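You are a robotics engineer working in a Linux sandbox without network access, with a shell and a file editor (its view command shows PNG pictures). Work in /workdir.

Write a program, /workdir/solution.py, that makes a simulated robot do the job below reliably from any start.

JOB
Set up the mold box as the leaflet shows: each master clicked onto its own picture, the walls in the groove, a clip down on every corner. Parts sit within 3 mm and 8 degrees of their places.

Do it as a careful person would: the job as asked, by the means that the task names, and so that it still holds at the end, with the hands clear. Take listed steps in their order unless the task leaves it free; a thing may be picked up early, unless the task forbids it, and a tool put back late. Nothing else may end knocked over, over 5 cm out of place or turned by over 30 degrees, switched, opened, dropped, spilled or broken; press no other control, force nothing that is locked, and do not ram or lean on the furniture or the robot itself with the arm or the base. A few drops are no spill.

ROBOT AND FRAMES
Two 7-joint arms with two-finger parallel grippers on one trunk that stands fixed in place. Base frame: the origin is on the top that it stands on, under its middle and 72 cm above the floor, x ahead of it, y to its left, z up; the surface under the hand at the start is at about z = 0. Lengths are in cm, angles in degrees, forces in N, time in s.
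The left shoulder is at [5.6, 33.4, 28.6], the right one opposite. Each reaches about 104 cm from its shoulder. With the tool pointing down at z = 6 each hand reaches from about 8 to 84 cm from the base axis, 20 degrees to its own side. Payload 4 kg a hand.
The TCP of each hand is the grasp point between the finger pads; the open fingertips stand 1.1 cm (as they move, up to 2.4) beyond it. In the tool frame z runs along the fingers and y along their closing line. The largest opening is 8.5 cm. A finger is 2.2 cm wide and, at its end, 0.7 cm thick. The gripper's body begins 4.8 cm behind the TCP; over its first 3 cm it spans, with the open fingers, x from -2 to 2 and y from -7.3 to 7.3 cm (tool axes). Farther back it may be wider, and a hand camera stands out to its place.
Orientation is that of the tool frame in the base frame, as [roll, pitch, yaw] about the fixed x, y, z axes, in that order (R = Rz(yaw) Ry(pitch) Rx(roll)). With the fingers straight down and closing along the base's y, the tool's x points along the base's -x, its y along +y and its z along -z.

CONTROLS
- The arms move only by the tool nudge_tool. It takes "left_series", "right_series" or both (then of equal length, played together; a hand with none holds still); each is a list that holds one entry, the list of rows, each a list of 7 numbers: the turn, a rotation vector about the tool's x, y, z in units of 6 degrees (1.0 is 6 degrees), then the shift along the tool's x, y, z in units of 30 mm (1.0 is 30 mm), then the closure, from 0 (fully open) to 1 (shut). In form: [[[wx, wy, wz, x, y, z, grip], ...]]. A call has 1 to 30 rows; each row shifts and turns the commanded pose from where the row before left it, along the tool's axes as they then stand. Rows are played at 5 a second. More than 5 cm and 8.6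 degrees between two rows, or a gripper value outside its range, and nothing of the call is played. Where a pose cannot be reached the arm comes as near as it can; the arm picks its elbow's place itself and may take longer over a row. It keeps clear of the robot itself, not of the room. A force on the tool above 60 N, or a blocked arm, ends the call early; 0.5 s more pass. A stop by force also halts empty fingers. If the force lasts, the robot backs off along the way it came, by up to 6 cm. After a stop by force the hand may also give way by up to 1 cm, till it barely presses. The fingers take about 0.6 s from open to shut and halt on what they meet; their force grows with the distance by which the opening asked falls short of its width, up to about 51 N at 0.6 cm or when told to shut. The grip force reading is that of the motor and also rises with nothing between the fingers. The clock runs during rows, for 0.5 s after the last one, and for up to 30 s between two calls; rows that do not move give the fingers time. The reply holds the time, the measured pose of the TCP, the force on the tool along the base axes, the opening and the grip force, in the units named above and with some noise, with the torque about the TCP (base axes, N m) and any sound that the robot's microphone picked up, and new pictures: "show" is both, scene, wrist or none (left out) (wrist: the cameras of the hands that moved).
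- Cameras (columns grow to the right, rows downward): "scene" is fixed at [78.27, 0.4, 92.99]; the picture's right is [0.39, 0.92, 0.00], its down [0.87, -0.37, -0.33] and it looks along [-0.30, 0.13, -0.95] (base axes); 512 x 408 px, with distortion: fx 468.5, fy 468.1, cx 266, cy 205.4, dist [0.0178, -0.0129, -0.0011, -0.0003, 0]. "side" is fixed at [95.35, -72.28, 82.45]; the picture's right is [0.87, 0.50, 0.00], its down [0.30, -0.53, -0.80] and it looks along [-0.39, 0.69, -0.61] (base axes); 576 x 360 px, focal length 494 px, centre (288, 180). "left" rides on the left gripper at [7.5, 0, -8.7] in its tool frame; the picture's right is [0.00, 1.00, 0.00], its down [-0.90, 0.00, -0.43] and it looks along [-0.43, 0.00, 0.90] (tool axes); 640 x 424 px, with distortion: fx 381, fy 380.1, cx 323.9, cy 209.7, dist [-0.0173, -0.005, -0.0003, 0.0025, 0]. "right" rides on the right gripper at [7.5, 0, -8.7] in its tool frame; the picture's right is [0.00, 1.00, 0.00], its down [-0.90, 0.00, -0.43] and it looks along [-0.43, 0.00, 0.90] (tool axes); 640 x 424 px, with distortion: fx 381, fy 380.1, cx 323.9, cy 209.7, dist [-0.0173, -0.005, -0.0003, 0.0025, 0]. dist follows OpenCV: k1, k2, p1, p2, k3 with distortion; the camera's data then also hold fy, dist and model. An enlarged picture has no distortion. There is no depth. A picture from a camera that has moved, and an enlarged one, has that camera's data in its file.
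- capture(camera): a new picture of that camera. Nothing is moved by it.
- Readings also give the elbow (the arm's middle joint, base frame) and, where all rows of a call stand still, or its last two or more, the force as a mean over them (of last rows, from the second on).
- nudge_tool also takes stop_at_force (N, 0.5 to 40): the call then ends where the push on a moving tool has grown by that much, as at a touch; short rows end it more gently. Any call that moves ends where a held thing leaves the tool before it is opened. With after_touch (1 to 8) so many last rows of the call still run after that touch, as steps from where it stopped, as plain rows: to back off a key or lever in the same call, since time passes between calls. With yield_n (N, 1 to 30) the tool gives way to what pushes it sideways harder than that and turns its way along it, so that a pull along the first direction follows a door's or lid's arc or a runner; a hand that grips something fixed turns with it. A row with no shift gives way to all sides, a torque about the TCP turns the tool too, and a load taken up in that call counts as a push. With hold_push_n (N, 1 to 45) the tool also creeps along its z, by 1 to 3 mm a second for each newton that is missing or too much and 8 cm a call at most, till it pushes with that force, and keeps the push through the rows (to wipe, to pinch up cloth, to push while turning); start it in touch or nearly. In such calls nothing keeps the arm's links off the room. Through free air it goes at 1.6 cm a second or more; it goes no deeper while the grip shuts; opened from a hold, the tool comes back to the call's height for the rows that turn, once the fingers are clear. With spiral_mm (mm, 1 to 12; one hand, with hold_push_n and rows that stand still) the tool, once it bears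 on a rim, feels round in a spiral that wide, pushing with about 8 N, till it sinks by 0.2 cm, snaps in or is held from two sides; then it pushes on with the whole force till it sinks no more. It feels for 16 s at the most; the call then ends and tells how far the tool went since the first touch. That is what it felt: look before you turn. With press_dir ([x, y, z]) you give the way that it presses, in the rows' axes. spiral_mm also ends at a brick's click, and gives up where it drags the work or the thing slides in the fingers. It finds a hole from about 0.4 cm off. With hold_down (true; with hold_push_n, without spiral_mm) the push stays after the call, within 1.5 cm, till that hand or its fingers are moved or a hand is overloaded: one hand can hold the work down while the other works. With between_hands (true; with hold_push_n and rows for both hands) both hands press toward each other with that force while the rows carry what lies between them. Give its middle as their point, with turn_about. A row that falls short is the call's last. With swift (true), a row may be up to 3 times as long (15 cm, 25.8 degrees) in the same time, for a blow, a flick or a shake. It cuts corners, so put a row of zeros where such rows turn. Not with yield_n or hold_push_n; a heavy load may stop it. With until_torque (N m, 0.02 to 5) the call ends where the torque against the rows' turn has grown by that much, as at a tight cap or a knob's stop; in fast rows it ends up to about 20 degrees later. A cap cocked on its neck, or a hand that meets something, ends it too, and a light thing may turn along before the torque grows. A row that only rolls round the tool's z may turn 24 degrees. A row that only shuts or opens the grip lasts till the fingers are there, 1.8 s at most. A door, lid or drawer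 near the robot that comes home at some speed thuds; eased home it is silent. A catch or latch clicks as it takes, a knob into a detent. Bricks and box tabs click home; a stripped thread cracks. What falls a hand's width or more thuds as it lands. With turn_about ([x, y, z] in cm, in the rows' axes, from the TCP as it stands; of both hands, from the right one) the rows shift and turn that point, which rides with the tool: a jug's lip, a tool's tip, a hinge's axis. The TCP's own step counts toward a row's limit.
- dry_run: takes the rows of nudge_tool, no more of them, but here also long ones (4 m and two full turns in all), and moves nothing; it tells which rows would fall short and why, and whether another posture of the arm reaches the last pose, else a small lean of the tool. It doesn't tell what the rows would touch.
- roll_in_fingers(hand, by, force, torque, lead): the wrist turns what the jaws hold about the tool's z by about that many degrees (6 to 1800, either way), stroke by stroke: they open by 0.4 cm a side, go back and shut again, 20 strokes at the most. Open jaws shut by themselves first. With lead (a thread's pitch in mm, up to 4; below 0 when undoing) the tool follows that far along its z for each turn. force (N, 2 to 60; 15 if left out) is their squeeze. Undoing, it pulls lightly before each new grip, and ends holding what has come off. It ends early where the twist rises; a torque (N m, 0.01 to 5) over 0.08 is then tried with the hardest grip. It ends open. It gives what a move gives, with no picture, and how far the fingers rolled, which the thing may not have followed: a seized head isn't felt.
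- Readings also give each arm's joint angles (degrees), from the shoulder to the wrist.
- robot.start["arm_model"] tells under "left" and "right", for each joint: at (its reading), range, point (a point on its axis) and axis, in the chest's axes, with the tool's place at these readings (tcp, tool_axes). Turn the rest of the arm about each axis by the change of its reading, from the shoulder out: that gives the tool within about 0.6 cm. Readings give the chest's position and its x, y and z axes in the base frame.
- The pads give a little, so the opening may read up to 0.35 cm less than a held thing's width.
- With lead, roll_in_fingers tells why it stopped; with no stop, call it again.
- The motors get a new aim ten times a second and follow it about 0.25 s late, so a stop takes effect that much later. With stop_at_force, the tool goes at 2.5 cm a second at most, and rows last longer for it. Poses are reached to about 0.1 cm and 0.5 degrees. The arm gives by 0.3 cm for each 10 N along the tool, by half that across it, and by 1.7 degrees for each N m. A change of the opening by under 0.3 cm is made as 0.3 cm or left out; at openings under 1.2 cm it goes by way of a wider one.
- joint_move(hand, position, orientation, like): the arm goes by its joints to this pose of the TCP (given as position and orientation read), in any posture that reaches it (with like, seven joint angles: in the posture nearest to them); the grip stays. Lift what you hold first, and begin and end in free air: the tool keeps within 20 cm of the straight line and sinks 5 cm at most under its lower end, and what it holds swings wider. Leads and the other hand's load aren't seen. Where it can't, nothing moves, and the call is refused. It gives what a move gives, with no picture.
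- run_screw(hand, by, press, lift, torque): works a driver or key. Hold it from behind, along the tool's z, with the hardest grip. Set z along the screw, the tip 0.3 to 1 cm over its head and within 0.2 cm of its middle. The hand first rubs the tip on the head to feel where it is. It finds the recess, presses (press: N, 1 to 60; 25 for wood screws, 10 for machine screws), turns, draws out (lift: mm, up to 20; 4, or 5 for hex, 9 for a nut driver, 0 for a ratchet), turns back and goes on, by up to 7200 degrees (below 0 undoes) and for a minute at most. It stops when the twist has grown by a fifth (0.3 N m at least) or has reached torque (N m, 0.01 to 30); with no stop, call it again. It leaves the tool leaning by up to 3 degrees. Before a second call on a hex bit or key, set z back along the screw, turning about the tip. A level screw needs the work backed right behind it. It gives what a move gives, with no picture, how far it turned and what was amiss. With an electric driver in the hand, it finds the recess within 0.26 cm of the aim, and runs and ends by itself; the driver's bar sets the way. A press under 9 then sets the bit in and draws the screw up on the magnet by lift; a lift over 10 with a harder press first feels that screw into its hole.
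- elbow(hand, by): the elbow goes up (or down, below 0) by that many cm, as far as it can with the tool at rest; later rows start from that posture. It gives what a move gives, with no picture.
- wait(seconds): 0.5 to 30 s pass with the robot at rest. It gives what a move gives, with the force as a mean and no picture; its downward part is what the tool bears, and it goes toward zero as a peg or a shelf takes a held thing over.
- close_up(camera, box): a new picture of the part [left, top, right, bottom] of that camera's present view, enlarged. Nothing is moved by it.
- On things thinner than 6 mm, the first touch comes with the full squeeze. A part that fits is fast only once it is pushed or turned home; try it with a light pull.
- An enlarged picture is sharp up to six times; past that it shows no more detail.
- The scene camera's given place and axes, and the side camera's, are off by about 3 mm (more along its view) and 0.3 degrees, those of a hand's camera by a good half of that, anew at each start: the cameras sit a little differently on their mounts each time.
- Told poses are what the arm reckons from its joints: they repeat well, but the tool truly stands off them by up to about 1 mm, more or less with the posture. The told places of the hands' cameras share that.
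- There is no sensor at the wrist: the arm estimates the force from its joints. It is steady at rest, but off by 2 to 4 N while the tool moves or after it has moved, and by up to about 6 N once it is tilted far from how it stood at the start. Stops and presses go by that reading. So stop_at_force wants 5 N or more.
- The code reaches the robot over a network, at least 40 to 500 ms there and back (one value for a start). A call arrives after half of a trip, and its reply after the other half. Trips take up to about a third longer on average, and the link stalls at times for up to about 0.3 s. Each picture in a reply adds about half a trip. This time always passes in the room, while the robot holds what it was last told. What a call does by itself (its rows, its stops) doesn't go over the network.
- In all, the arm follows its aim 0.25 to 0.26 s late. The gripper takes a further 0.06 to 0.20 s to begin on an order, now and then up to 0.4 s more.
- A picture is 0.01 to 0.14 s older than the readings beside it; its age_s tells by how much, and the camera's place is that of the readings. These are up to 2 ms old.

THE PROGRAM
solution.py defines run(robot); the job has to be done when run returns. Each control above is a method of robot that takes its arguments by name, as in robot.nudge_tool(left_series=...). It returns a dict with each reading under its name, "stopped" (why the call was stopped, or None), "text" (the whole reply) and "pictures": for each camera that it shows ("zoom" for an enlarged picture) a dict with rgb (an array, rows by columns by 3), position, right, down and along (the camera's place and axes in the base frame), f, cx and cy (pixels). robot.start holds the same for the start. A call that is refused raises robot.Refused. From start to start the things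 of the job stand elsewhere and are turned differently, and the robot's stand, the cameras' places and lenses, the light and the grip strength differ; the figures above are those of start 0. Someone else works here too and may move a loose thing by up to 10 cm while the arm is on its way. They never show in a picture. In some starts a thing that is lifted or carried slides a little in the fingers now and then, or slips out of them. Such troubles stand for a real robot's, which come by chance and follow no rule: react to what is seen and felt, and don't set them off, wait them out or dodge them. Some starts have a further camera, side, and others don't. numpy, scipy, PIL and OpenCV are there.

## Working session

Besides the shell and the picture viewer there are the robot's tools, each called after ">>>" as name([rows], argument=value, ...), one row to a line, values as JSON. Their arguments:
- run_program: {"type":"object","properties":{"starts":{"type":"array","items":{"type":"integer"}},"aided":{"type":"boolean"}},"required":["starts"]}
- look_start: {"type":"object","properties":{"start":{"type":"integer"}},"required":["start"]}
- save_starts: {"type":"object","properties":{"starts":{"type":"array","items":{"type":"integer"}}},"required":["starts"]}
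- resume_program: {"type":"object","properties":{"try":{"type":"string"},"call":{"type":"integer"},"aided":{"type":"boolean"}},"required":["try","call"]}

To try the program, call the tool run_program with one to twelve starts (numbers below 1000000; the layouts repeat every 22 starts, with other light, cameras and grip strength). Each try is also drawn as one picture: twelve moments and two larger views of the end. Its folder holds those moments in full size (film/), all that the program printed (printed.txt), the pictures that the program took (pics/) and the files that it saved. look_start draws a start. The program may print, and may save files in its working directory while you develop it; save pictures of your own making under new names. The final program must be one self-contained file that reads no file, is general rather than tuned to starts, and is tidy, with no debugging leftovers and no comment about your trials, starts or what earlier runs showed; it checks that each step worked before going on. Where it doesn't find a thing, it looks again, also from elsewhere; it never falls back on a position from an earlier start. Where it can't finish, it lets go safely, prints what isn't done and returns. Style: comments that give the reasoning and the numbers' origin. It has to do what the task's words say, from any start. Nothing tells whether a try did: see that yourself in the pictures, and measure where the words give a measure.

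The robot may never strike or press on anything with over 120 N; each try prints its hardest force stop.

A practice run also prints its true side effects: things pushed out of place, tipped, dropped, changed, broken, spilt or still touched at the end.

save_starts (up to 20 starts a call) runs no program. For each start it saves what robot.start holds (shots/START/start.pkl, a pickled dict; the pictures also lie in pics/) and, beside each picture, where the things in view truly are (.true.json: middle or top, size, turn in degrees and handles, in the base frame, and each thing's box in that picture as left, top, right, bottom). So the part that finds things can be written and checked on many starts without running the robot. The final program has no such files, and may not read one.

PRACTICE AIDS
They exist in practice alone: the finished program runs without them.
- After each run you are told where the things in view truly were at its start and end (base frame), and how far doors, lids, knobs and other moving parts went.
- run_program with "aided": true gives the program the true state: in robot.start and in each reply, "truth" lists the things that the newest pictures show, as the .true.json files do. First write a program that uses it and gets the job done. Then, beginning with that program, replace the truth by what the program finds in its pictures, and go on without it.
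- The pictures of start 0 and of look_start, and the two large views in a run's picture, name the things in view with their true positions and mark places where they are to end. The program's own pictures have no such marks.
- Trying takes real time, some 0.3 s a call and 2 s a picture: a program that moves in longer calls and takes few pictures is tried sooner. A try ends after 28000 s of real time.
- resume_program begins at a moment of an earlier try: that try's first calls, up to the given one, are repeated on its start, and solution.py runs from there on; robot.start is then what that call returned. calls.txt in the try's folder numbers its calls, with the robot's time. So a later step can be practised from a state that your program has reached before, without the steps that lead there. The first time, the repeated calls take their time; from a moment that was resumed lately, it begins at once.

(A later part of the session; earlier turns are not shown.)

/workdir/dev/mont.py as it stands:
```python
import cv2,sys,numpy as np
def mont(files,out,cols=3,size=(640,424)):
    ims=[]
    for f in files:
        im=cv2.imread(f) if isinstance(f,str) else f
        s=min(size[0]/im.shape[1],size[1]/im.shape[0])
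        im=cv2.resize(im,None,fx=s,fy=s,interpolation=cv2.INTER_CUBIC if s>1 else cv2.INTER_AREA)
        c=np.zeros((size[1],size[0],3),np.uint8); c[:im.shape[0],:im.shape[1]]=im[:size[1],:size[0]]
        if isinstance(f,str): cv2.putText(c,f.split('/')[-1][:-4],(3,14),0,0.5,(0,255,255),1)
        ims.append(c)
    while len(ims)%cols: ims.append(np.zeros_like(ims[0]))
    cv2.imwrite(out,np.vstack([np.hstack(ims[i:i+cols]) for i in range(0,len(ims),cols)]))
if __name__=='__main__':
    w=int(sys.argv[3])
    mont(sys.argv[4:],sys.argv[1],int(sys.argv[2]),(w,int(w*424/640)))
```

>>> run_program(starts=[0,3], aided=true)

```text
start 0: the program crashed; ended at 145 s after 93 calls; force stops 0; side effects: mb star is still touched; picture: runs/015_start0/film.png
truly, at the start (base frame, cm): long wall middle [50.5, -9.0, 3.4], turned 90.0 degrees; long wall middle [43.5, -9.0, 3.4], turned 90.0 degrees; short wall middle [44.0, 25.5, 3.4], turned 180.0 degrees; short wall middle [44.0, 32.5, 3.4], turned 180.0 degrees; corner clip middle [40.8, 3.2, 1.8], turned -119.0 degrees; corner clip middle [35.4, 35.5, 1.8], turned 131.0 degrees; corner clip middle [36.8, 22.5, 1.8], turned -164.0 degrees; corner clip middle [43.3, 38.3, 1.8], turned 18.0 degrees; heart master middle [35.3, 5.6, 1.6], turned 82.0 degrees; star master middle [58.8, -10.9, 1.6], turned 63.0 degrees; drop master middle [33.7, -6.6, 1.6], turned -120.0 degrees; mold base plate middle [50.0, 10.0, 2.0], turned 90.0 degrees; mold kit board middle [49.0, 10.0, 1.2], turned 90.0 degrees; mold box leaflet middle [17.4, 5.3, 13.3], turned 94.0 degrees
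truly, at the end (base frame, cm): long wall middle [50.5, -9.0, 3.4], turned 90.0 degrees; long wall middle [43.5, -9.0, 3.4], turned 90.0 degrees; short wall middle [44.0, 25.5, 3.4], turned 180.0 degrees; short wall middle [44.0, 32.5, 3.4], turned 180.0 degrees; corner clip middle [40.8, 3.2, 1.8], turned -119.0 degrees; corner clip middle [35.4, 35.5, 1.8], turned 131.0 degrees; corner clip middle [36.8, 22.5, 1.8], turned -164.0 degrees; corner clip middle [43.3, 38.3, 1.8], turned 18.0 degrees; heart master middle [35.3, 5.6, 1.6], turned 81.0 degrees; star master middle [55.6, -3.5, 4.2], turned 111.0 degrees; drop master middle [33.7, -6.6, 1.6], turned -120.0 degrees; mold base plate middle [50.0, 10.0, 2.0], turned 90.0 degrees; mold kit board middle [49.0, 10.0, 1.2], turned 90.0 degrees; mold box leaflet middle [17.4, 5.3, 13.3], turned 94.0 degrees
the star slipped in the fingers
the hands find no way to meet
Traceback (most recent call last):
  File "solution.py", line 1569, in work
    self.fill(kind, seat)
    ~~~~~~~~~^^^^^^^^^^^^
  File "solution.py", line 1538, in fill
    hand = self.hand_over(hand)
  File "solution.py", line 1454, in hand_over
    grip = grips[self.meet(giver, [grip.pose for grip in grips])]
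                 ~~~~~~~~~^^^^^^^^^^^^^^^^^^^^^^^^^^^^^^^^^^^^^^
  File "solution.py", line 1416, in meet
    raise Setback("the hands find no way to meet")
<run_path>.Setback: the hands find no way to meet

During handling of the above exception, another exception occurred:

Traceback (most recent call last):
  File "solution.py", line 1580, in run
    Job(robot).work()
    ~~~~~~~~~~~~~~~^^
  File "solution.py", line 1573, in work
    self.recover()
    ~~~~~~~~~~~~^^
  File "solution.py", line 1557, in recover
    raise RuntimeError("still holding")
RuntimeError: still holding

start 3: the program crashed; ended at 393 s after 253 calls; force stops 0; side effects: mb wall1 is still touched; picture: runs/015_start3/film.png
truly, at the start (base frame, cm): long wall middle [50.5, -19.0, 3.4], turned 90.0 degrees; long wall middle [43.5, -19.0, 3.4], turned 90.0 degrees; short wall middle [44.0, 15.5, 3.4], turned 180.0 degrees; short wall middle [44.0, 22.5, 3.4], turned 180.0 degrees; corner clip middle [34.7, 4.4, 1.8], turned 94.0 degrees; corner clip middle [64.5, -3.2, 1.8], turned -63.0 degrees; corner clip middle [66.7, 21.9, 0.8], turned 173.0 degrees; corner clip middle [34.5, 9.4, 1.8], turned -77.0 degrees; heart master middle [54.7, -22.9, 1.6], turned -162.0 degrees; star master middle [57.4, -16.3, 1.6], turned 22.0 degrees; drop master middle [64.2, 2.6, 1.6], turned -104.0 degrees; mold base plate middle [50.0, 0.0, 2.0], turned 90.0 degrees; mold kit board middle [49.0, 0.0, 1.2], turned 90.0 degrees; mold box leaflet middle [18.0, 2.3, 13.3], turned 87.0 degrees
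truly, at the end (base frame, cm): long wall middle [54.4, 0.8, 4.0], turned 91.0 degrees; long wall middle [46.0, -1.3, 8.0], turned 91.0 degrees; short wall middle [44.0, 15.5, 3.4], turned 180.0 degrees; short wall middle [44.0, 22.5, 3.4], turned 180.0 degrees; corner clip middle [34.7, 4.4, 1.8], turned 94.0 degrees; corner clip middle [64.5, -3.2, 1.8], turned -63.0 degrees; corner clip middle [66.7, 21.9, 0.8], turned 173.0 degrees; corner clip middle [34.5, 9.4, 1.8], turned -77.0 degrees; heart master middle [50.3, -3.0, 3.0], turned 92.0 degrees; star master middle [50.0, 0.7, 3.0], turned 91.0 degrees; drop master middle [50.0, 4.4, 3.0], turned 91.0 degrees; mold base plate middle [50.1, 0.7, 2.0], turned 91.0 degrees; mold kit board middle [49.0, 0.0, 1.2], turned 90.0 degrees; mold box leaflet middle [18.0, 2.3, 13.3], turned 87.0 degrees
the long wall doesn't go in
Traceback (most recent call last):
  File "solution.py", line 1569, in work
    self.fill(kind, seat)
    ~~~~~~~~~^^^^^^^^^^^^
  File "solution.py", line 1543, in fill
    self.insert(hand, twin)
    ~~~~~~~~~~~^^^^^^^^^^^^
  File "solution.py", line 1510, in insert
    raise Setback(f"the {part.kind} doesn't go in")
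<run_path>.Setback: the long wall doesn't go in

During handling of the above exception, another exception occurred:

Traceback (most recent call last):
  File "solution.py", line 1580, in run
    Job(robot).work()
    ~~~~~~~~~~~~~~~^^
  File "solution.py", line 1573, in work
    self.recover()
    ~~~~~~~~~~~~^^
  File "solution.py", line 1557, in recover
    raise RuntimeError("still holding")
RuntimeError: still holding
```

```bash
cd /workdir; cut -c1-260 runs/015_start3/log.txt; echo; cut -c1-260 runs/015_start0/log.txt | sed -n '20,$p'; wc -l solution.py
```

```text
#4 5s plate scene [(0.57), (0.99), (0.86)] 159 <-0.08 0.35 0.00|0.0 0.0 -0.0> [o001]
#8 14s plate left [(0.31), (0.65), (0.55)] 159 <0.07 0.33 0.00|0.0 0.0 -0.7> [o002]
#13 23s calibrated <0.04 -0.04 -0.11|-0.1 0.2 0.1> <50.08 0.04 2.40|0.0 0.0 89.3> 0.9542194284930507 
#16 32s plate right [(0.76), (0.76), (0.64)] 158 <-0.22 0.15 0.00|0.0 0.0 0.4> [o003]
#21 41s calibrated <0.19 -0.02 0.10|0.1 -0.0 -0.0> <49.88 0.02 2.40|0.0 0.0 90.0> 0.9557360240852626 
#23 46s plate scene [(0.57), (0.99), (0.86)] 159 <-0.20 -0.57 0.00|0.0 0.0 -0.0> [o004]
#24 46s plate side [(0.53), (0.93), (0.81)] 141 <0.10 -0.82 0.00|0.0 0.0 -0.5> [o005]
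#26 46s plate scene [(0.99)] 159 <0.00 0.00 0.00|0.0 0.0 0.0> [o006]
#28 46s spot scene [ 43.3 -19.1   3.4] (long wall, (0.84), 70, <43.42 -18.94 3.40|-0.0 -0.0 90.1>, TRUE [43.5, -19.0, 3.4] y90.0 t0) [o007]
#29 46s spot scene [ 50.2 -19.1   3.4] (long wall, (0.82), 69, <50.40 -18.94 3.40|-0.0 -0.0 -89.9>, TRUE [50.5, -19.0, 3.4] y90.0 t0) [o008]
#30 46s spot scene [43.3 22.8  3.4] (short wall, (0.68), 45, <43.94 22.43 3.40|-0.0 0.0 -180.0>, TRUE [44.0, 22.5, 3.4] y180.0 t0) [o009]
#31 46s spot scene [43.3 15.9  3.4] (short wall, (0.6), 45, <43.72 15.59 3.40|0.0 0.0 0.3>, TRUE [44.0, 15.5, 3.4] y180.0 t0) [o010]
#32 46s spot scene [35.   4.5  2. ] (clip, (0.82), 22, <34.63 4.41 1.80|0.0 0.0 4.1>, TRUE [34.7, 4.4, 1.8] y94.0 t0) [o011]
#33 46s spot scene [34.5  9.5  2. ] (clip, (0.82), 23, <34.43 9.40 1.80|-0.0 0.0 -77.8>, TRUE [34.5, 9.4, 1.8] y-77.0 t0) [o012]
#34 46s spot scene [ 57.5 -16.3   2. ] (star, (0.96), 17, <57.37 -16.35 1.55|-0.0 0.0 21.7>, TRUE [57.4, -16.3, 1.6] y22.0 t0) [o013]
#35 46s spot scene [64.   2.7  2. ] (drop, (0.91), 13, <63.93 2.63 1.55|0.0 0.0 -104.4>, TRUE [64.2, 2.6, 1.6] y-104.0 t0) [o014]
#36 46s spot scene [63.7 -3.3  2. ] (clip, (0.84), 21, <64.35 -3.17 1.80|0.0 0.0 26.8>, TRUE [64.5, -3.2, 1.8] y-63.0 t0) [o015]
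#37 46s spot scene [66.2 21.7  2. ] (clip, (0.88), 22, <66.53 21.90 0.80|0.0 0.0 -96.9>, TRUE [66.7, 21.9, 0.8] y173.0 t0) [o016]
#38 46s spot scene [ 54.7 -23.    2. ] (heart, (0.95), 14, <54.56 -22.94 1.55|-0.0 -0.0 -162.0>, TRUE [54.7, -22.9, 1.6] y-162.0 t0) [o017]
#39 46s plan star right 0.3 grip <0.00 0.15 2.13|180.0 -0.0 0.0> 2.86 twists 177 55 
#42 93s sight right star ((0.95), <57.37 -16.41 1.55|0.0 -0.0 21.7>, <-0.01 -0.05 -0.00|0.0 -0.0 0.0>) TRUE [57.4, -16.3, 1.6] y22.0 t0 [o018]
#44 95s near 0.94 <57.37 -16.42 1.54|0.0 -0.0 21.6> <-0.01 -0.01 -0.01|-0.0 0.0 -0.0> [o019]
#46 98s gripped 2.84 2.86 38.7 [-0.8  0.1 -0.7] 
#47 98s held 0.94 <-0.01 0.04 0.00|-0.0 -0.0 0.1> [o020]
#47 98s load 0.94 <-0.00 0.00 -0.00|0.4 0.4 -0.2> [o021]
#51 101s meet 4.0 [52. -2. 16.] 59 60 
#54 108s load 0.93 <0.08 0.08 -0.06|0.1 -0.3 -0.1> [o022]
#54 108s slide 0.146 2.84 
#57 115s offer 0.97 <-0.34 -0.20 0.17|0.2 0.5 0.1> [o023]
#57 115s socket [0.99 0.4  0.24 0.23 0.38] [o024]
#61 127s plate right [(0.94)] 108 <-0.03 0.00 0.00|0.0 0.0 -0.0> [o025]
#62 127s load 0.91 <0.00 0.01 0.04|0.6 0.2 -0.2> [o026]
#62 127s slide 0.033 2.84 
#70 136s lowered star 0.04 [-2.  -1.1  3.9] <0.03 0.03 -0.00|0.3 -0.2 -0.0>  
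#75 145s   > nudge_tool {stop_at_force: 7} ["stopped in row 6 (right hand): the force on the tool changed by as much as was asked; the commanded pose now lies on the rows line, as far along as the tool go"] 
#75 145s touch 0.08 [-1.6 -0.2  0.1] stopped in row 6 (right hand): the force on the tool changed by as much as was asked; the commanded pose now lies on the rows line, as far along as the tool got 
#76 146s press 15 [0.11 0.08 0.06] [-5.3 -2.4 14.7]  
#77 148s press 25 [0.27 0.19 0.06] [-7.5 -3.2 25.5]  
#78 150s press 35 [0.29 0.2  0.05] [-10.8  -5.6  35.7]  
#79 152s   > nudge_tool {hold_push_n: 45} [heard: snap] 
#79 152s press 45 [ 0.32  0.24 -0.06] [-12.6  -7.7  45.1] heard: snap 
#83 155s plate right [(0.52), (0.94)] 99 <0.16 -0.66 0.00|0.0 0.0 0.2> [o027]
#83 155s SEATED star TRUE [50.5, 0.2, 3.0] y90.0 t0 
#84 155s plan heart right 1.43 grip <-0.00 -0.08 2.13|0.0 180.0 0.0> 2.85 twists 174 304 
#87 160s sight right heart ((0.95), <54.60 -23.03 1.55|-0.0 0.0 -162.2>, <-0.01 0.09 -0.00|-0.0 0.0 -0.1>) TRUE [54.7, -22.9, 1.6] y-162.0 t0 [o028]
#89 162s near 0.92 <54.58 -23.02 1.51|-0.0 0.0 -162.1> <0.02 -0.02 -0.04|0.0 -0.0 0.1> [o029]
#91 165s gripped 2.81 2.85 39.0 [-1.8  0.2 -0.4] 
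#92 165s held 0.91 <-0.02 -0.05 -0.00|-0.0 0.0 -0.1> [o030]
#92 165s load 0.92 <0.02 -0.00 -0.02|-0.1 -0.4 -0.2> [o031]
#95 171s plate right [(0.95)] 85 <-0.01 0.03 0.00|0.0 0.0 -0.0> [o032]
#96 171s load 0.75 <0.08 0.13 -0.28|-3.1 -1.7 -1.4> [o033]
#96 171s load 0.75 <0.08 0.13 -0.28|-3.1 -1.7 -1.4> [o034]
#96 171s slide 0.256 2.81 
#104 181s lowered heart -0.09 [-2.8  0.1  1.6] <0.01 0.02 0.00|0.0 -0.1 0.0>  
#109 188s   > nudge_tool {stop_at_force: 7} ["stopped in row 6 (right hand): the force on the tool changed by as much as was asked; the commanded pose now lies on the rows line, as far along as the tool go"] 
#109 188s touch 0.09 [-1.8 -0.7  0.5] stopped in row 6 (right hand): the force on the tool changed by as much as was asked; the commanded pose now lies on the rows line, as far along as the tool got 
#110 190s press 15 [ 0.02 -0.02  0.06] [-6.1 -2.7 14.9]  
#111 192s   > nudge_tool {hold_push_n: 25} [heard: snap] 
#111 192s press 25 [ 0.12  0.03 -0.07] [-7.1 -3.5 23.4] heard: snap 
#112 193s press 35 [ 0.15  0.04 -0.07] [-10.5  -5.2  34.4]  
#113 195s press 45 [ 0.18  0.06 -0.06] [-13.7  -6.9  45.4]  
#117 198s plate right [(0.97)] 65 <-0.05 -0.16 0.00|0.0 0.0 -0.0> [o035]
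#117 198s SEATED heart TRUE [50.9, -3.6, 3.0] y91.0 t0 
#118 198s out of reach left 284 124 
#119 198s out of reach left 284 124 
#120 198s out of reach left 104 304 
#121 198s out of reach left 104 304 
#122 198s plan drop right 3.23 grip <0.00 0.06 2.11|0.0 180.0 0.0> 3.07 twists 136 310 
#125 207s sight right drop ((0.96), <63.96 2.64 1.55|0.0 0.0 -104.2>, <-0.02 0.02 0.00|-0.0 0.0 0.2>) TRUE [64.2, 2.6, 1.6] y-104.0 t0 [o036]
#127 208s near 0.95 <63.96 2.63 1.52|0.0 0.0 -104.2> <0.01 0.01 -0.03|-0.0 -0.0 0.0> [o037]
#130 213s gripped 3.04 3.07 38.9 [-1.9  0.  -0.2] 
#131 213s held 0.91 <-0.01 -0.09 0.00|0.0 0.0 0.1> [o038]
#131 213s load 0.91 <-0.02 -0.00 0.02|-0.6 -0.3 -0.3> [o039]
#134 220s load 0.73 <-0.18 0.12 0.42|-4.8 1.2 -2.6> [o040]
#134 220s load 0.9 <0.09 0.19 0.04|-0.3 -0.4 -0.3> [o041]
#134 220s slide 0.247 3.04 
#136 224s   > nudge_tool {stop_at_force: 5} ["stopped in row 11 (right hand): the force on the tool changed by as much as was asked; the commanded pose now lies on the rows line, as far along as the tool g"] 
#139 227s plan drop right 0.07 grip <0.00 0.06 2.11|180.0 -0.0 0.0> 3.07 twists 79 130 
#142 234s sight right drop ((0.97), <57.94 -15.09 1.55|0.0 -0.0 119.3>, <-0.03 0.05 0.00|-0.0 -0.0 -0.8>) TRUE [58.0, -15.1, 1.6] y119.0 t0 [o042]
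#144 236s near 0.97 <57.95 -15.09 1.52|0.0 -0.0 119.3> <-0.01 -0.01 -0.03|0.0 -0.0 0.0> [o043]
#151 245s gripped 3.04 3.07 38.3 [-1.9 -0.9 -0.3] 
#152 245s held 0.92 <-0.01 0.09 -0.00|-0.0 0.0 0.2> [o044]
#152 245s load 0.92 <0.01 -0.00 0.01|-0.0 0.5 -0.0> [o045]
#155 249s plate right [(0.94)] 73 <0.04 -0.00 0.00|0.0 0.0 0.0> [o046]
#156 249s load 0.91 <-0.07 0.02 -0.06|0.2 0.0 -0.0> [o047]
#156 249s slide 0.051 3.04 
#164 258s   > nudge_tool {stop_at_force: 7} ["stopped in row 6 (right hand): the force on the tool changed by as much as was asked; the commanded pose now lies on the rows line, as far along as the tool go"] 
#164 258s lowered drop 0.06 [-1.4  0.   0.7] <-0.04 0.01 0.00|0.3 -0.1 -0.0> stopped in row 6 (right hand): the force on the tool changed by as much as was asked; the commanded pose now lies on the rows line, as far along as the tool got 
#169 266s   > nudge_tool {stop_at_force: 7} ["stopped in row 6 (right hand): the force on the tool changed by as much as was asked; the commanded pose now lies on the rows line, as far along as the tool go"] 
#169 266s touch 0.09 [-2.2  0.2  1.8] stopped in row 6 (right hand): the force on the tool changed by as much as was asked; the commanded pose now lies on the rows line, as far along as the tool got 
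#170 268s press 15 [0.13 0.04 0.05] [-4.9 -2.8 14.9]  
#171 270s press 25 [0.29 0.19 0.03] [-6.8 -3.9 24.1]  
#172 271s   > nudge_tool {hold_push_n: 35} [heard: snap] 
#172 271s press 35 [ 0.33  0.21 -0.05] [-10.   -6.3  35.2] heard: snap 
#173 273s press 45 [ 0.51  0.36 -0.05] [-9.5 -6.2 44.9]  
#178 277s plate right [(0.56), (0.73)] 70 <0.39 -0.23 0.00|0.0 0.0 0.5> [o048]
#178 277s SEATED drop TRUE [50.9, 4.1, 3.0] y91.0 t0 
#179 277s plan long wall right 0.17 grip <0.00 0.00 2.64|0.0 180.0 0.0> 0.5 twists 108 124 
#182 282s sight right long wall ((0.72), <50.41 -18.83 3.40|0.0 -0.0 -89.8>, <-0.10 0.02 0.00|0.0 0.0 0.1>) TRUE [50.5, -19.0, 3.4] y90.0 t0 [o049]
#184 284s near 0.57 <50.40 -18.92 3.35|0.0 -0.0 -89.9> <0.09 -0.01 -0.05|0.0 -0.0 -0.1> [o050]
#186 288s gripped 0.48 0.5 36.1 [-1.1  0.   0.5] 
#187 288s load 0.67 <0.06 0.00 0.12|0.0 -0.2 -0.0> [o051]
#190 292s plate right [(0.97)] 73 <-0.16 0.00 0.00|0.0 0.0 -0.0> [o052]
#191 292s load 0.58 <0.10 0.00 -0.57|-0.0 0.9 0.0> [o053]
#191 292s slide 0.718 0.48 
#199 302s lowered long wall 0.02 [-2.4 -0.7  3.9] <-0.09 -0.03 0.00|0.1 0.1 -0.2>  
#204 310s touch -0.05 [-0.6  0.5  3.8]  
#205 312s press 15 [ 0.26  0.02 -0.12] [-2.1 -1.5 14. ]  
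#206 313s press 25 [ 0.5   0.04 -0.16] [-1.1 -2.8 23.9]  
#207 315s press 35 [ 0.98  0.1  -0.15] [ 1.  -1.9 33.4]  
#208 317s press 45 [ 1.32  0.23 -0.18] [ 3.9 -2.9 42.6]  
#213 321s plate right [(0.91)] 88 <-0.08 0.20 0.00|0.0 0.0 0.1> [o054]
#213 321s SEATED long wall TRUE [54.9, 0.3, 4.0] y91.0 t4 
#214 321s plan long wall right 0.04 grip <0.00 0.00 2.64|180.0 0.0 0.0> 0.5 twists 111 129 
#217 325s sight right long wall ((0.66), <43.42 -18.62 3.40|0.0 0.0 90.2>, <0.32 0.00 -0.00|0.0 0.0 0.1>) TRUE [43.5, -19.0, 3.4] y90.0 t0 [o055]
#219 327s near 0.56 <43.37 -18.55 3.19|0.0 0.0 90.1> <0.07 0.04 -0.21|0.0 -0.0 -0.1> [o056]
#222 332s gripped 0.48 0.5 36.3 [-1.7  0.7 -1.2] 
#223 332s load 0.57 <-0.15 0.00 -0.58|-0.0 3.2 0.0> [o057]
#226 336s plate right [(0.95)] 50 <-0.00 0.01 0.00|0.0 0.0 0.0> [o058]
#227 336s load 0.6 <-0.76 0.00 -0.76|-0.0 23.3 0.0> [o059]
#227 336s slide 1.878 0.48 
#229 340s   > nudge_tool {stop_at_force: 7} ["stopped in row 5 (right hand): the force on the tool changed by as much as was asked; the commanded pose now lies on the rows line, as far along as the tool go"] 
#235 346s   > nudge_tool {stop_at_force: 7} ["stopped in row 4 (right hand): the force on the tool changed by as much as was asked; the commanded pose now lies on the rows line, as far along as the tool go"] 
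#235 346s lowered long wall 1.35 [-1.6  0.1 -0.4] <-0.01 -0.07 -0.01|0.3 -0.4 -0.2> stopped in row 4 (right hand): the force on the tool changed by as much as was asked; the commanded pose now lies on the rows line, as far along as the tool got 
#236 360s   > nudge_tool {hold_push_n: 12, spiral_mm: 3} [stopped in row 5 (right hand): it sank and bears again, or is held from two sides; the commanded pose is now the measured one] 
#236 360s spiral 0.88 [-3.3 -0.4 -0.6] <0.49 -0.44 0.15|0.0 -3.2 -2.4> the right tool went since the first touch: [-0.43, 0.4, -0.41] / stopped in row 5 (right hand): it sank and bears again, or is held from two sides; the commanded pose is now the measured on
#238 361s plate right [(0.27), (0.93)] 58 <0.31 0.40 0.00|0.0 0.0 1.8> [o060]
#239 361s load 0.39 <-0.28 0.00 -1.66|-0.0 25.1 -0.0> [o061]
#239 361s load 0.4 <-0.48 0.00 -1.57|-0.0 26.4 -0.0> [o062]
#239 361s slide 1.684 0.48 
#241 365s   > nudge_tool {stop_at_force: 7} ["stopped in row 4 (right hand): the force on the tool changed by as much as was asked; the commanded pose now lies on the rows line, as far along as the tool go"] 
#242 367s   > nudge_tool {stop_at_force: 7} ["stopped in row 3 (right hand): the force on the tool changed by as much as was asked; the commanded pose now lies on the rows line, as far along as the tool go"] 
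#242 367s lowered long wall 1.96 [-2.7 -0.3  2.8] <-0.00 0.01 0.00|0.1 0.1 -0.0> stopped in row 3 (right hand): the force on the tool changed by as much as was asked; the commanded pose now lies on the rows line, as far along as the tool got 
#243 375s   > nudge_tool {hold_push_n: 12, spiral_mm: 3} [stopped in row 5 (right hand): it sank and bears again, or is held from two sides; the commanded pose is now the measured one] 
#243 375s spiral 1.09 [-3.7 -2.   2. ] <2.54 0.21 2.01|-0.1 -9.2 1.3> the right tool went since the first touch: [0.04, 3.06, -0.58] / stopped in row 5 (right hand): it sank and bears again, or is held from two sides; the commanded pose is now the measured one
#245 376s plate right [(0.97)] 37 <0.13 0.01 0.00|0.0 0.0 -0.5> [o063]
#246 376s load 0.56 <0.79 0.00 -1.01|-0.0 12.8 -0.0> [o064]
#246 376s slide 1.965 0.48 
#248 379s   > nudge_tool {stop_at_force: 7} ["stopped in row 3 (right hand): the force on the tool changed by as much as was asked; the commanded pose now lies on the rows line, as far along as the tool go"] 
#250 382s   > nudge_tool {stop_at_force: 7} ["stopped in row 3 (right hand): the force on the tool changed by as much as was asked; the commanded pose now lies on the rows line, as far along as the tool go"] 
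#250 382s lowered long wall 2.14 [-2.3 -1.3  2.4] <0.00 -0.02 -0.01|-0.2 -0.1 0.1> stopped in row 3 (right hand): the force on the tool changed by as much as was asked; the commanded pose now lies on the rows line, as far along as the tool got 
#251 390s spiral 1.39 [-3.1 -4.9  9.4] <4.02 0.15 4.47|0.1 -8.7 1.0> the right tool went since the first touch: [-0.08, 5.6, -0.23] 
#252 392s SETBACK the long wall doesnt go in [(8.52, ), (0.48, )] 

#40 47s plan star right 0.63 grip <-0.09 -0.12 2.13|55.6 171.2 0.0> 2.86 twists 67 63 
#43 92s sight right star ((0.94), <59.00 -10.94 1.55|-0.0 0.0 135.3>, <-0.02 0.59 0.00|-0.0 -0.0 144.0>) TRUE [58.8, -10.9, 1.6] y63.0 t0 [o018]
#45 94s near 0.94 <59.01 -10.95 1.50|-0.0 -0.0 -8.7> <0.02 -0.01 -0.05|-0.0 0.0 -0.0> [o019]
#52 101s gripped 2.84 2.86 50.7 [1.6 1.1 0.4] 
#53 101s held 0.92 <0.09 0.09 -0.00|0.0 0.0 0.0> [o020]
#53 101s load 0.92 <-0.03 0.02 0.06|-0.2 0.0 -0.1> [o021]
#57 104s meet 4.0 [52.  6. 16.] 67 61 
#59 110s   > nudge_tool {} [heard: thud, stopped in row 23 (right hand): the held thing left the tool; the commanded pose is now the measured one] 
#59 110s SETBACK the star slipped in the fingers [(8.52, ), (0.0, heard: thud / stopped in row 23 (right hand): the held thing left the tool; the commanded pose is now the measured one)] 
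#65 121s plate scene [(0.64), (0.59), (0.59)] 159 <-0.00 0.00 0.00|0.0 0.0 0.0> [o022]
#66 121s sight scene long wall ((0.85), <43.52 -9.49 3.40|-0.0 0.0 89.9>, <0.00 -0.00 0.00|-0.0 0.0 0.0>) TRUE [43.5, -9.0, 3.4] y90.0 t0 [o023]
#67 121s sight scene long wall ((0.82), <50.53 -9.51 3.40|-0.0 -0.0 -90.1>, <0.00 0.01 0.00|0.0 -0.0 -0.0>) TRUE [50.5, -9.0, 3.4] y90.0 t0 [o024]
#68 121s sight scene short wall ((0.78), <44.14 32.05 3.40|-0.0 0.0 -180.0>, <0.01 -0.00 0.00|-0.0 -0.0 0.0>) TRUE [44.0, 32.5, 3.4] y180.0 t0 [o025]
#69 121s sight scene short wall ((0.77), <44.12 25.06 3.40|0.0 0.0 -0.1>, <-0.02 0.01 0.00|0.0 0.0 0.0>) TRUE [44.0, 25.5, 3.4] y180.0 t0 [o026]
#70 121s sight scene clip ((0.86), <40.83 2.74 1.80|0.0 0.0 -29.4>, <0.00 -0.00 0.00|-0.0 0.0 0.1>) TRUE [40.8, 3.2, 1.8] y-119.0 t0 [o027]
#71 121s sight scene clip ((0.85), <36.88 22.09 1.80|-0.0 0.0 -74.2>, <-0.00 0.00 0.00|-0.0 0.0 0.1>) TRUE [36.8, 22.5, 1.8] y-164.0 t0 [o028]
#72 121s sight scene clip ((0.84), <43.41 37.90 1.80|0.0 0.0 -72.4>, <-0.01 -0.00 0.00|-0.0 0.0 -0.2>) TRUE [43.3, 38.3, 1.8] y18.0 t0 [o029]
#73 121s sight scene clip ((0.82), <35.55 35.07 1.80|0.0 0.0 -49.1>, <0.07 0.01 0.00|-0.0 0.0 0.1>) TRUE [35.4, 35.5, 1.8] y131.0 t0 [o030]
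#74 121s sight scene star ((0.57), <58.56 -11.52 2.65|-83.0 -64.8 -53.0>, <-0.36 -0.63 1.15|-76.9 -70.0 -46.9>) TRUE [55.9, -4.2, 2.2] y111.0 t90 [o031]
#75 121s sight scene drop ((0.95), <33.70 -7.05 1.55|-0.0 -0.0 -120.4>, <0.00 -0.01 0.00|-0.0 -0.0 -0.0>) TRUE [33.7, -6.6, 1.6] y-120.0 t0 [o032]
#76 121s sight scene heart ((0.98), <35.24 5.16 1.55|0.0 0.0 81.4>, <-0.00 0.00 0.00|0.0 0.0 0.1>) TRUE [35.3, 5.6, 1.6] y81.0 t0 [o033]
#78 121s spot scene [55.9 -4.8  2. ] (star, (0.93), 18, <55.96 -4.76 2.28|77.9 -53.8 -53.8>, TRUE [55.9, -4.2, 2.2] y111.0 t90) [o034]
#79 121s plan star left 1.08 grip <-0.52 2.07 0.00|55.8 76.9 -55.8> 2.86 twists 216 216 
#82 134s sight left star ((0.91), <55.83 -4.38 2.28|77.9 -53.8 -53.8>, <-0.39 0.00 -0.02|0.0 0.0 -0.0>) TRUE [55.9, -4.2, 2.2] y111.0 t90 [o035]
#84 136s near 0.88 <55.82 -4.40 2.22|77.9 -53.8 -53.8> <0.01 -0.06 0.02|0.0 -0.0 -0.0> [o036]
#90 142s gripped 2.68 2.86 50.9 [0.5 0.1 0.6] 
#91 142s held 0.61 <-0.00 -0.00 0.09|-0.0 5.0 0.0> [o037]
#91 142s load 0.89 <-0.11 0.21 -0.17|0.3 -5.2 -7.4> [o038]
#93 145s SETBACK the hands find no way to meet [(2.68, ), (2.0, )] 
1620 solution.py
```

```bash
cd /workdir && head -8 runs/015_start0/log.txt | cut -c1-200; cat > dev/m <<'E'
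#!/bin/bash
# m cols width run:o1,o2 run:o3
cd /workdir; c=$1; w=$2; shift 2; f=""
for a in "$@"; do r=$(ls -d runs/${a%%:*}); for n in $(echo ${a##*:} | tr , ' '); do f="$f $(printf '%s/o%03d.jpg' $r $((10#$n)))"; done; done
python dev/mont.py view/a.png $c $w $f
E
chmod +x dev/m; dev/m 3 600 015_start0:1,4,2 015_start3:51,53,57,59,33,24
```

```text
#5 10s plate scene [(0.64), (0.59), (0.59)] 159 <0.16 -0.01 0.00|0.0 0.0 0.1> [o001]
#8 16s plate left [(0.84), (0.84), (0.73)] 158 <0.16 0.01 0.00|0.0 0.0 -0.2> [o002]
#13 24s calibrated <-0.08 -0.15 0.03|0.1 -0.0 -0.0> <49.92 9.87 2.40|0.0 0.0 90.0> 0.9555379640857179 
#17 35s plate right [(0.92)] 158 <0.11 -0.17 0.00|0.0 0.0 -0.0> [o003]
#22 42s calibrated <0.07 0.02 0.05|0.1 0.0 0.0> <50.07 10.06 2.40|0.0 0.0 89.9> 0.9352009078667589 
#24 47s plate scene [(0.64), (0.59), (0.59)] 159 <-0.20 -0.03 0.00|0.0 0.0 0.2> [o004]
#25 47s plate side [(0.26), (0.86), (0.73)] 134 <-0.67 -0.46 0.00|0.0 0.0 0.3> [o005]
#27 47s plate scene [(0.64), (0.59), (0.59)] 159 <0.00 -0.00 0.00|0.0 0.0 -0.0> [o006]
```

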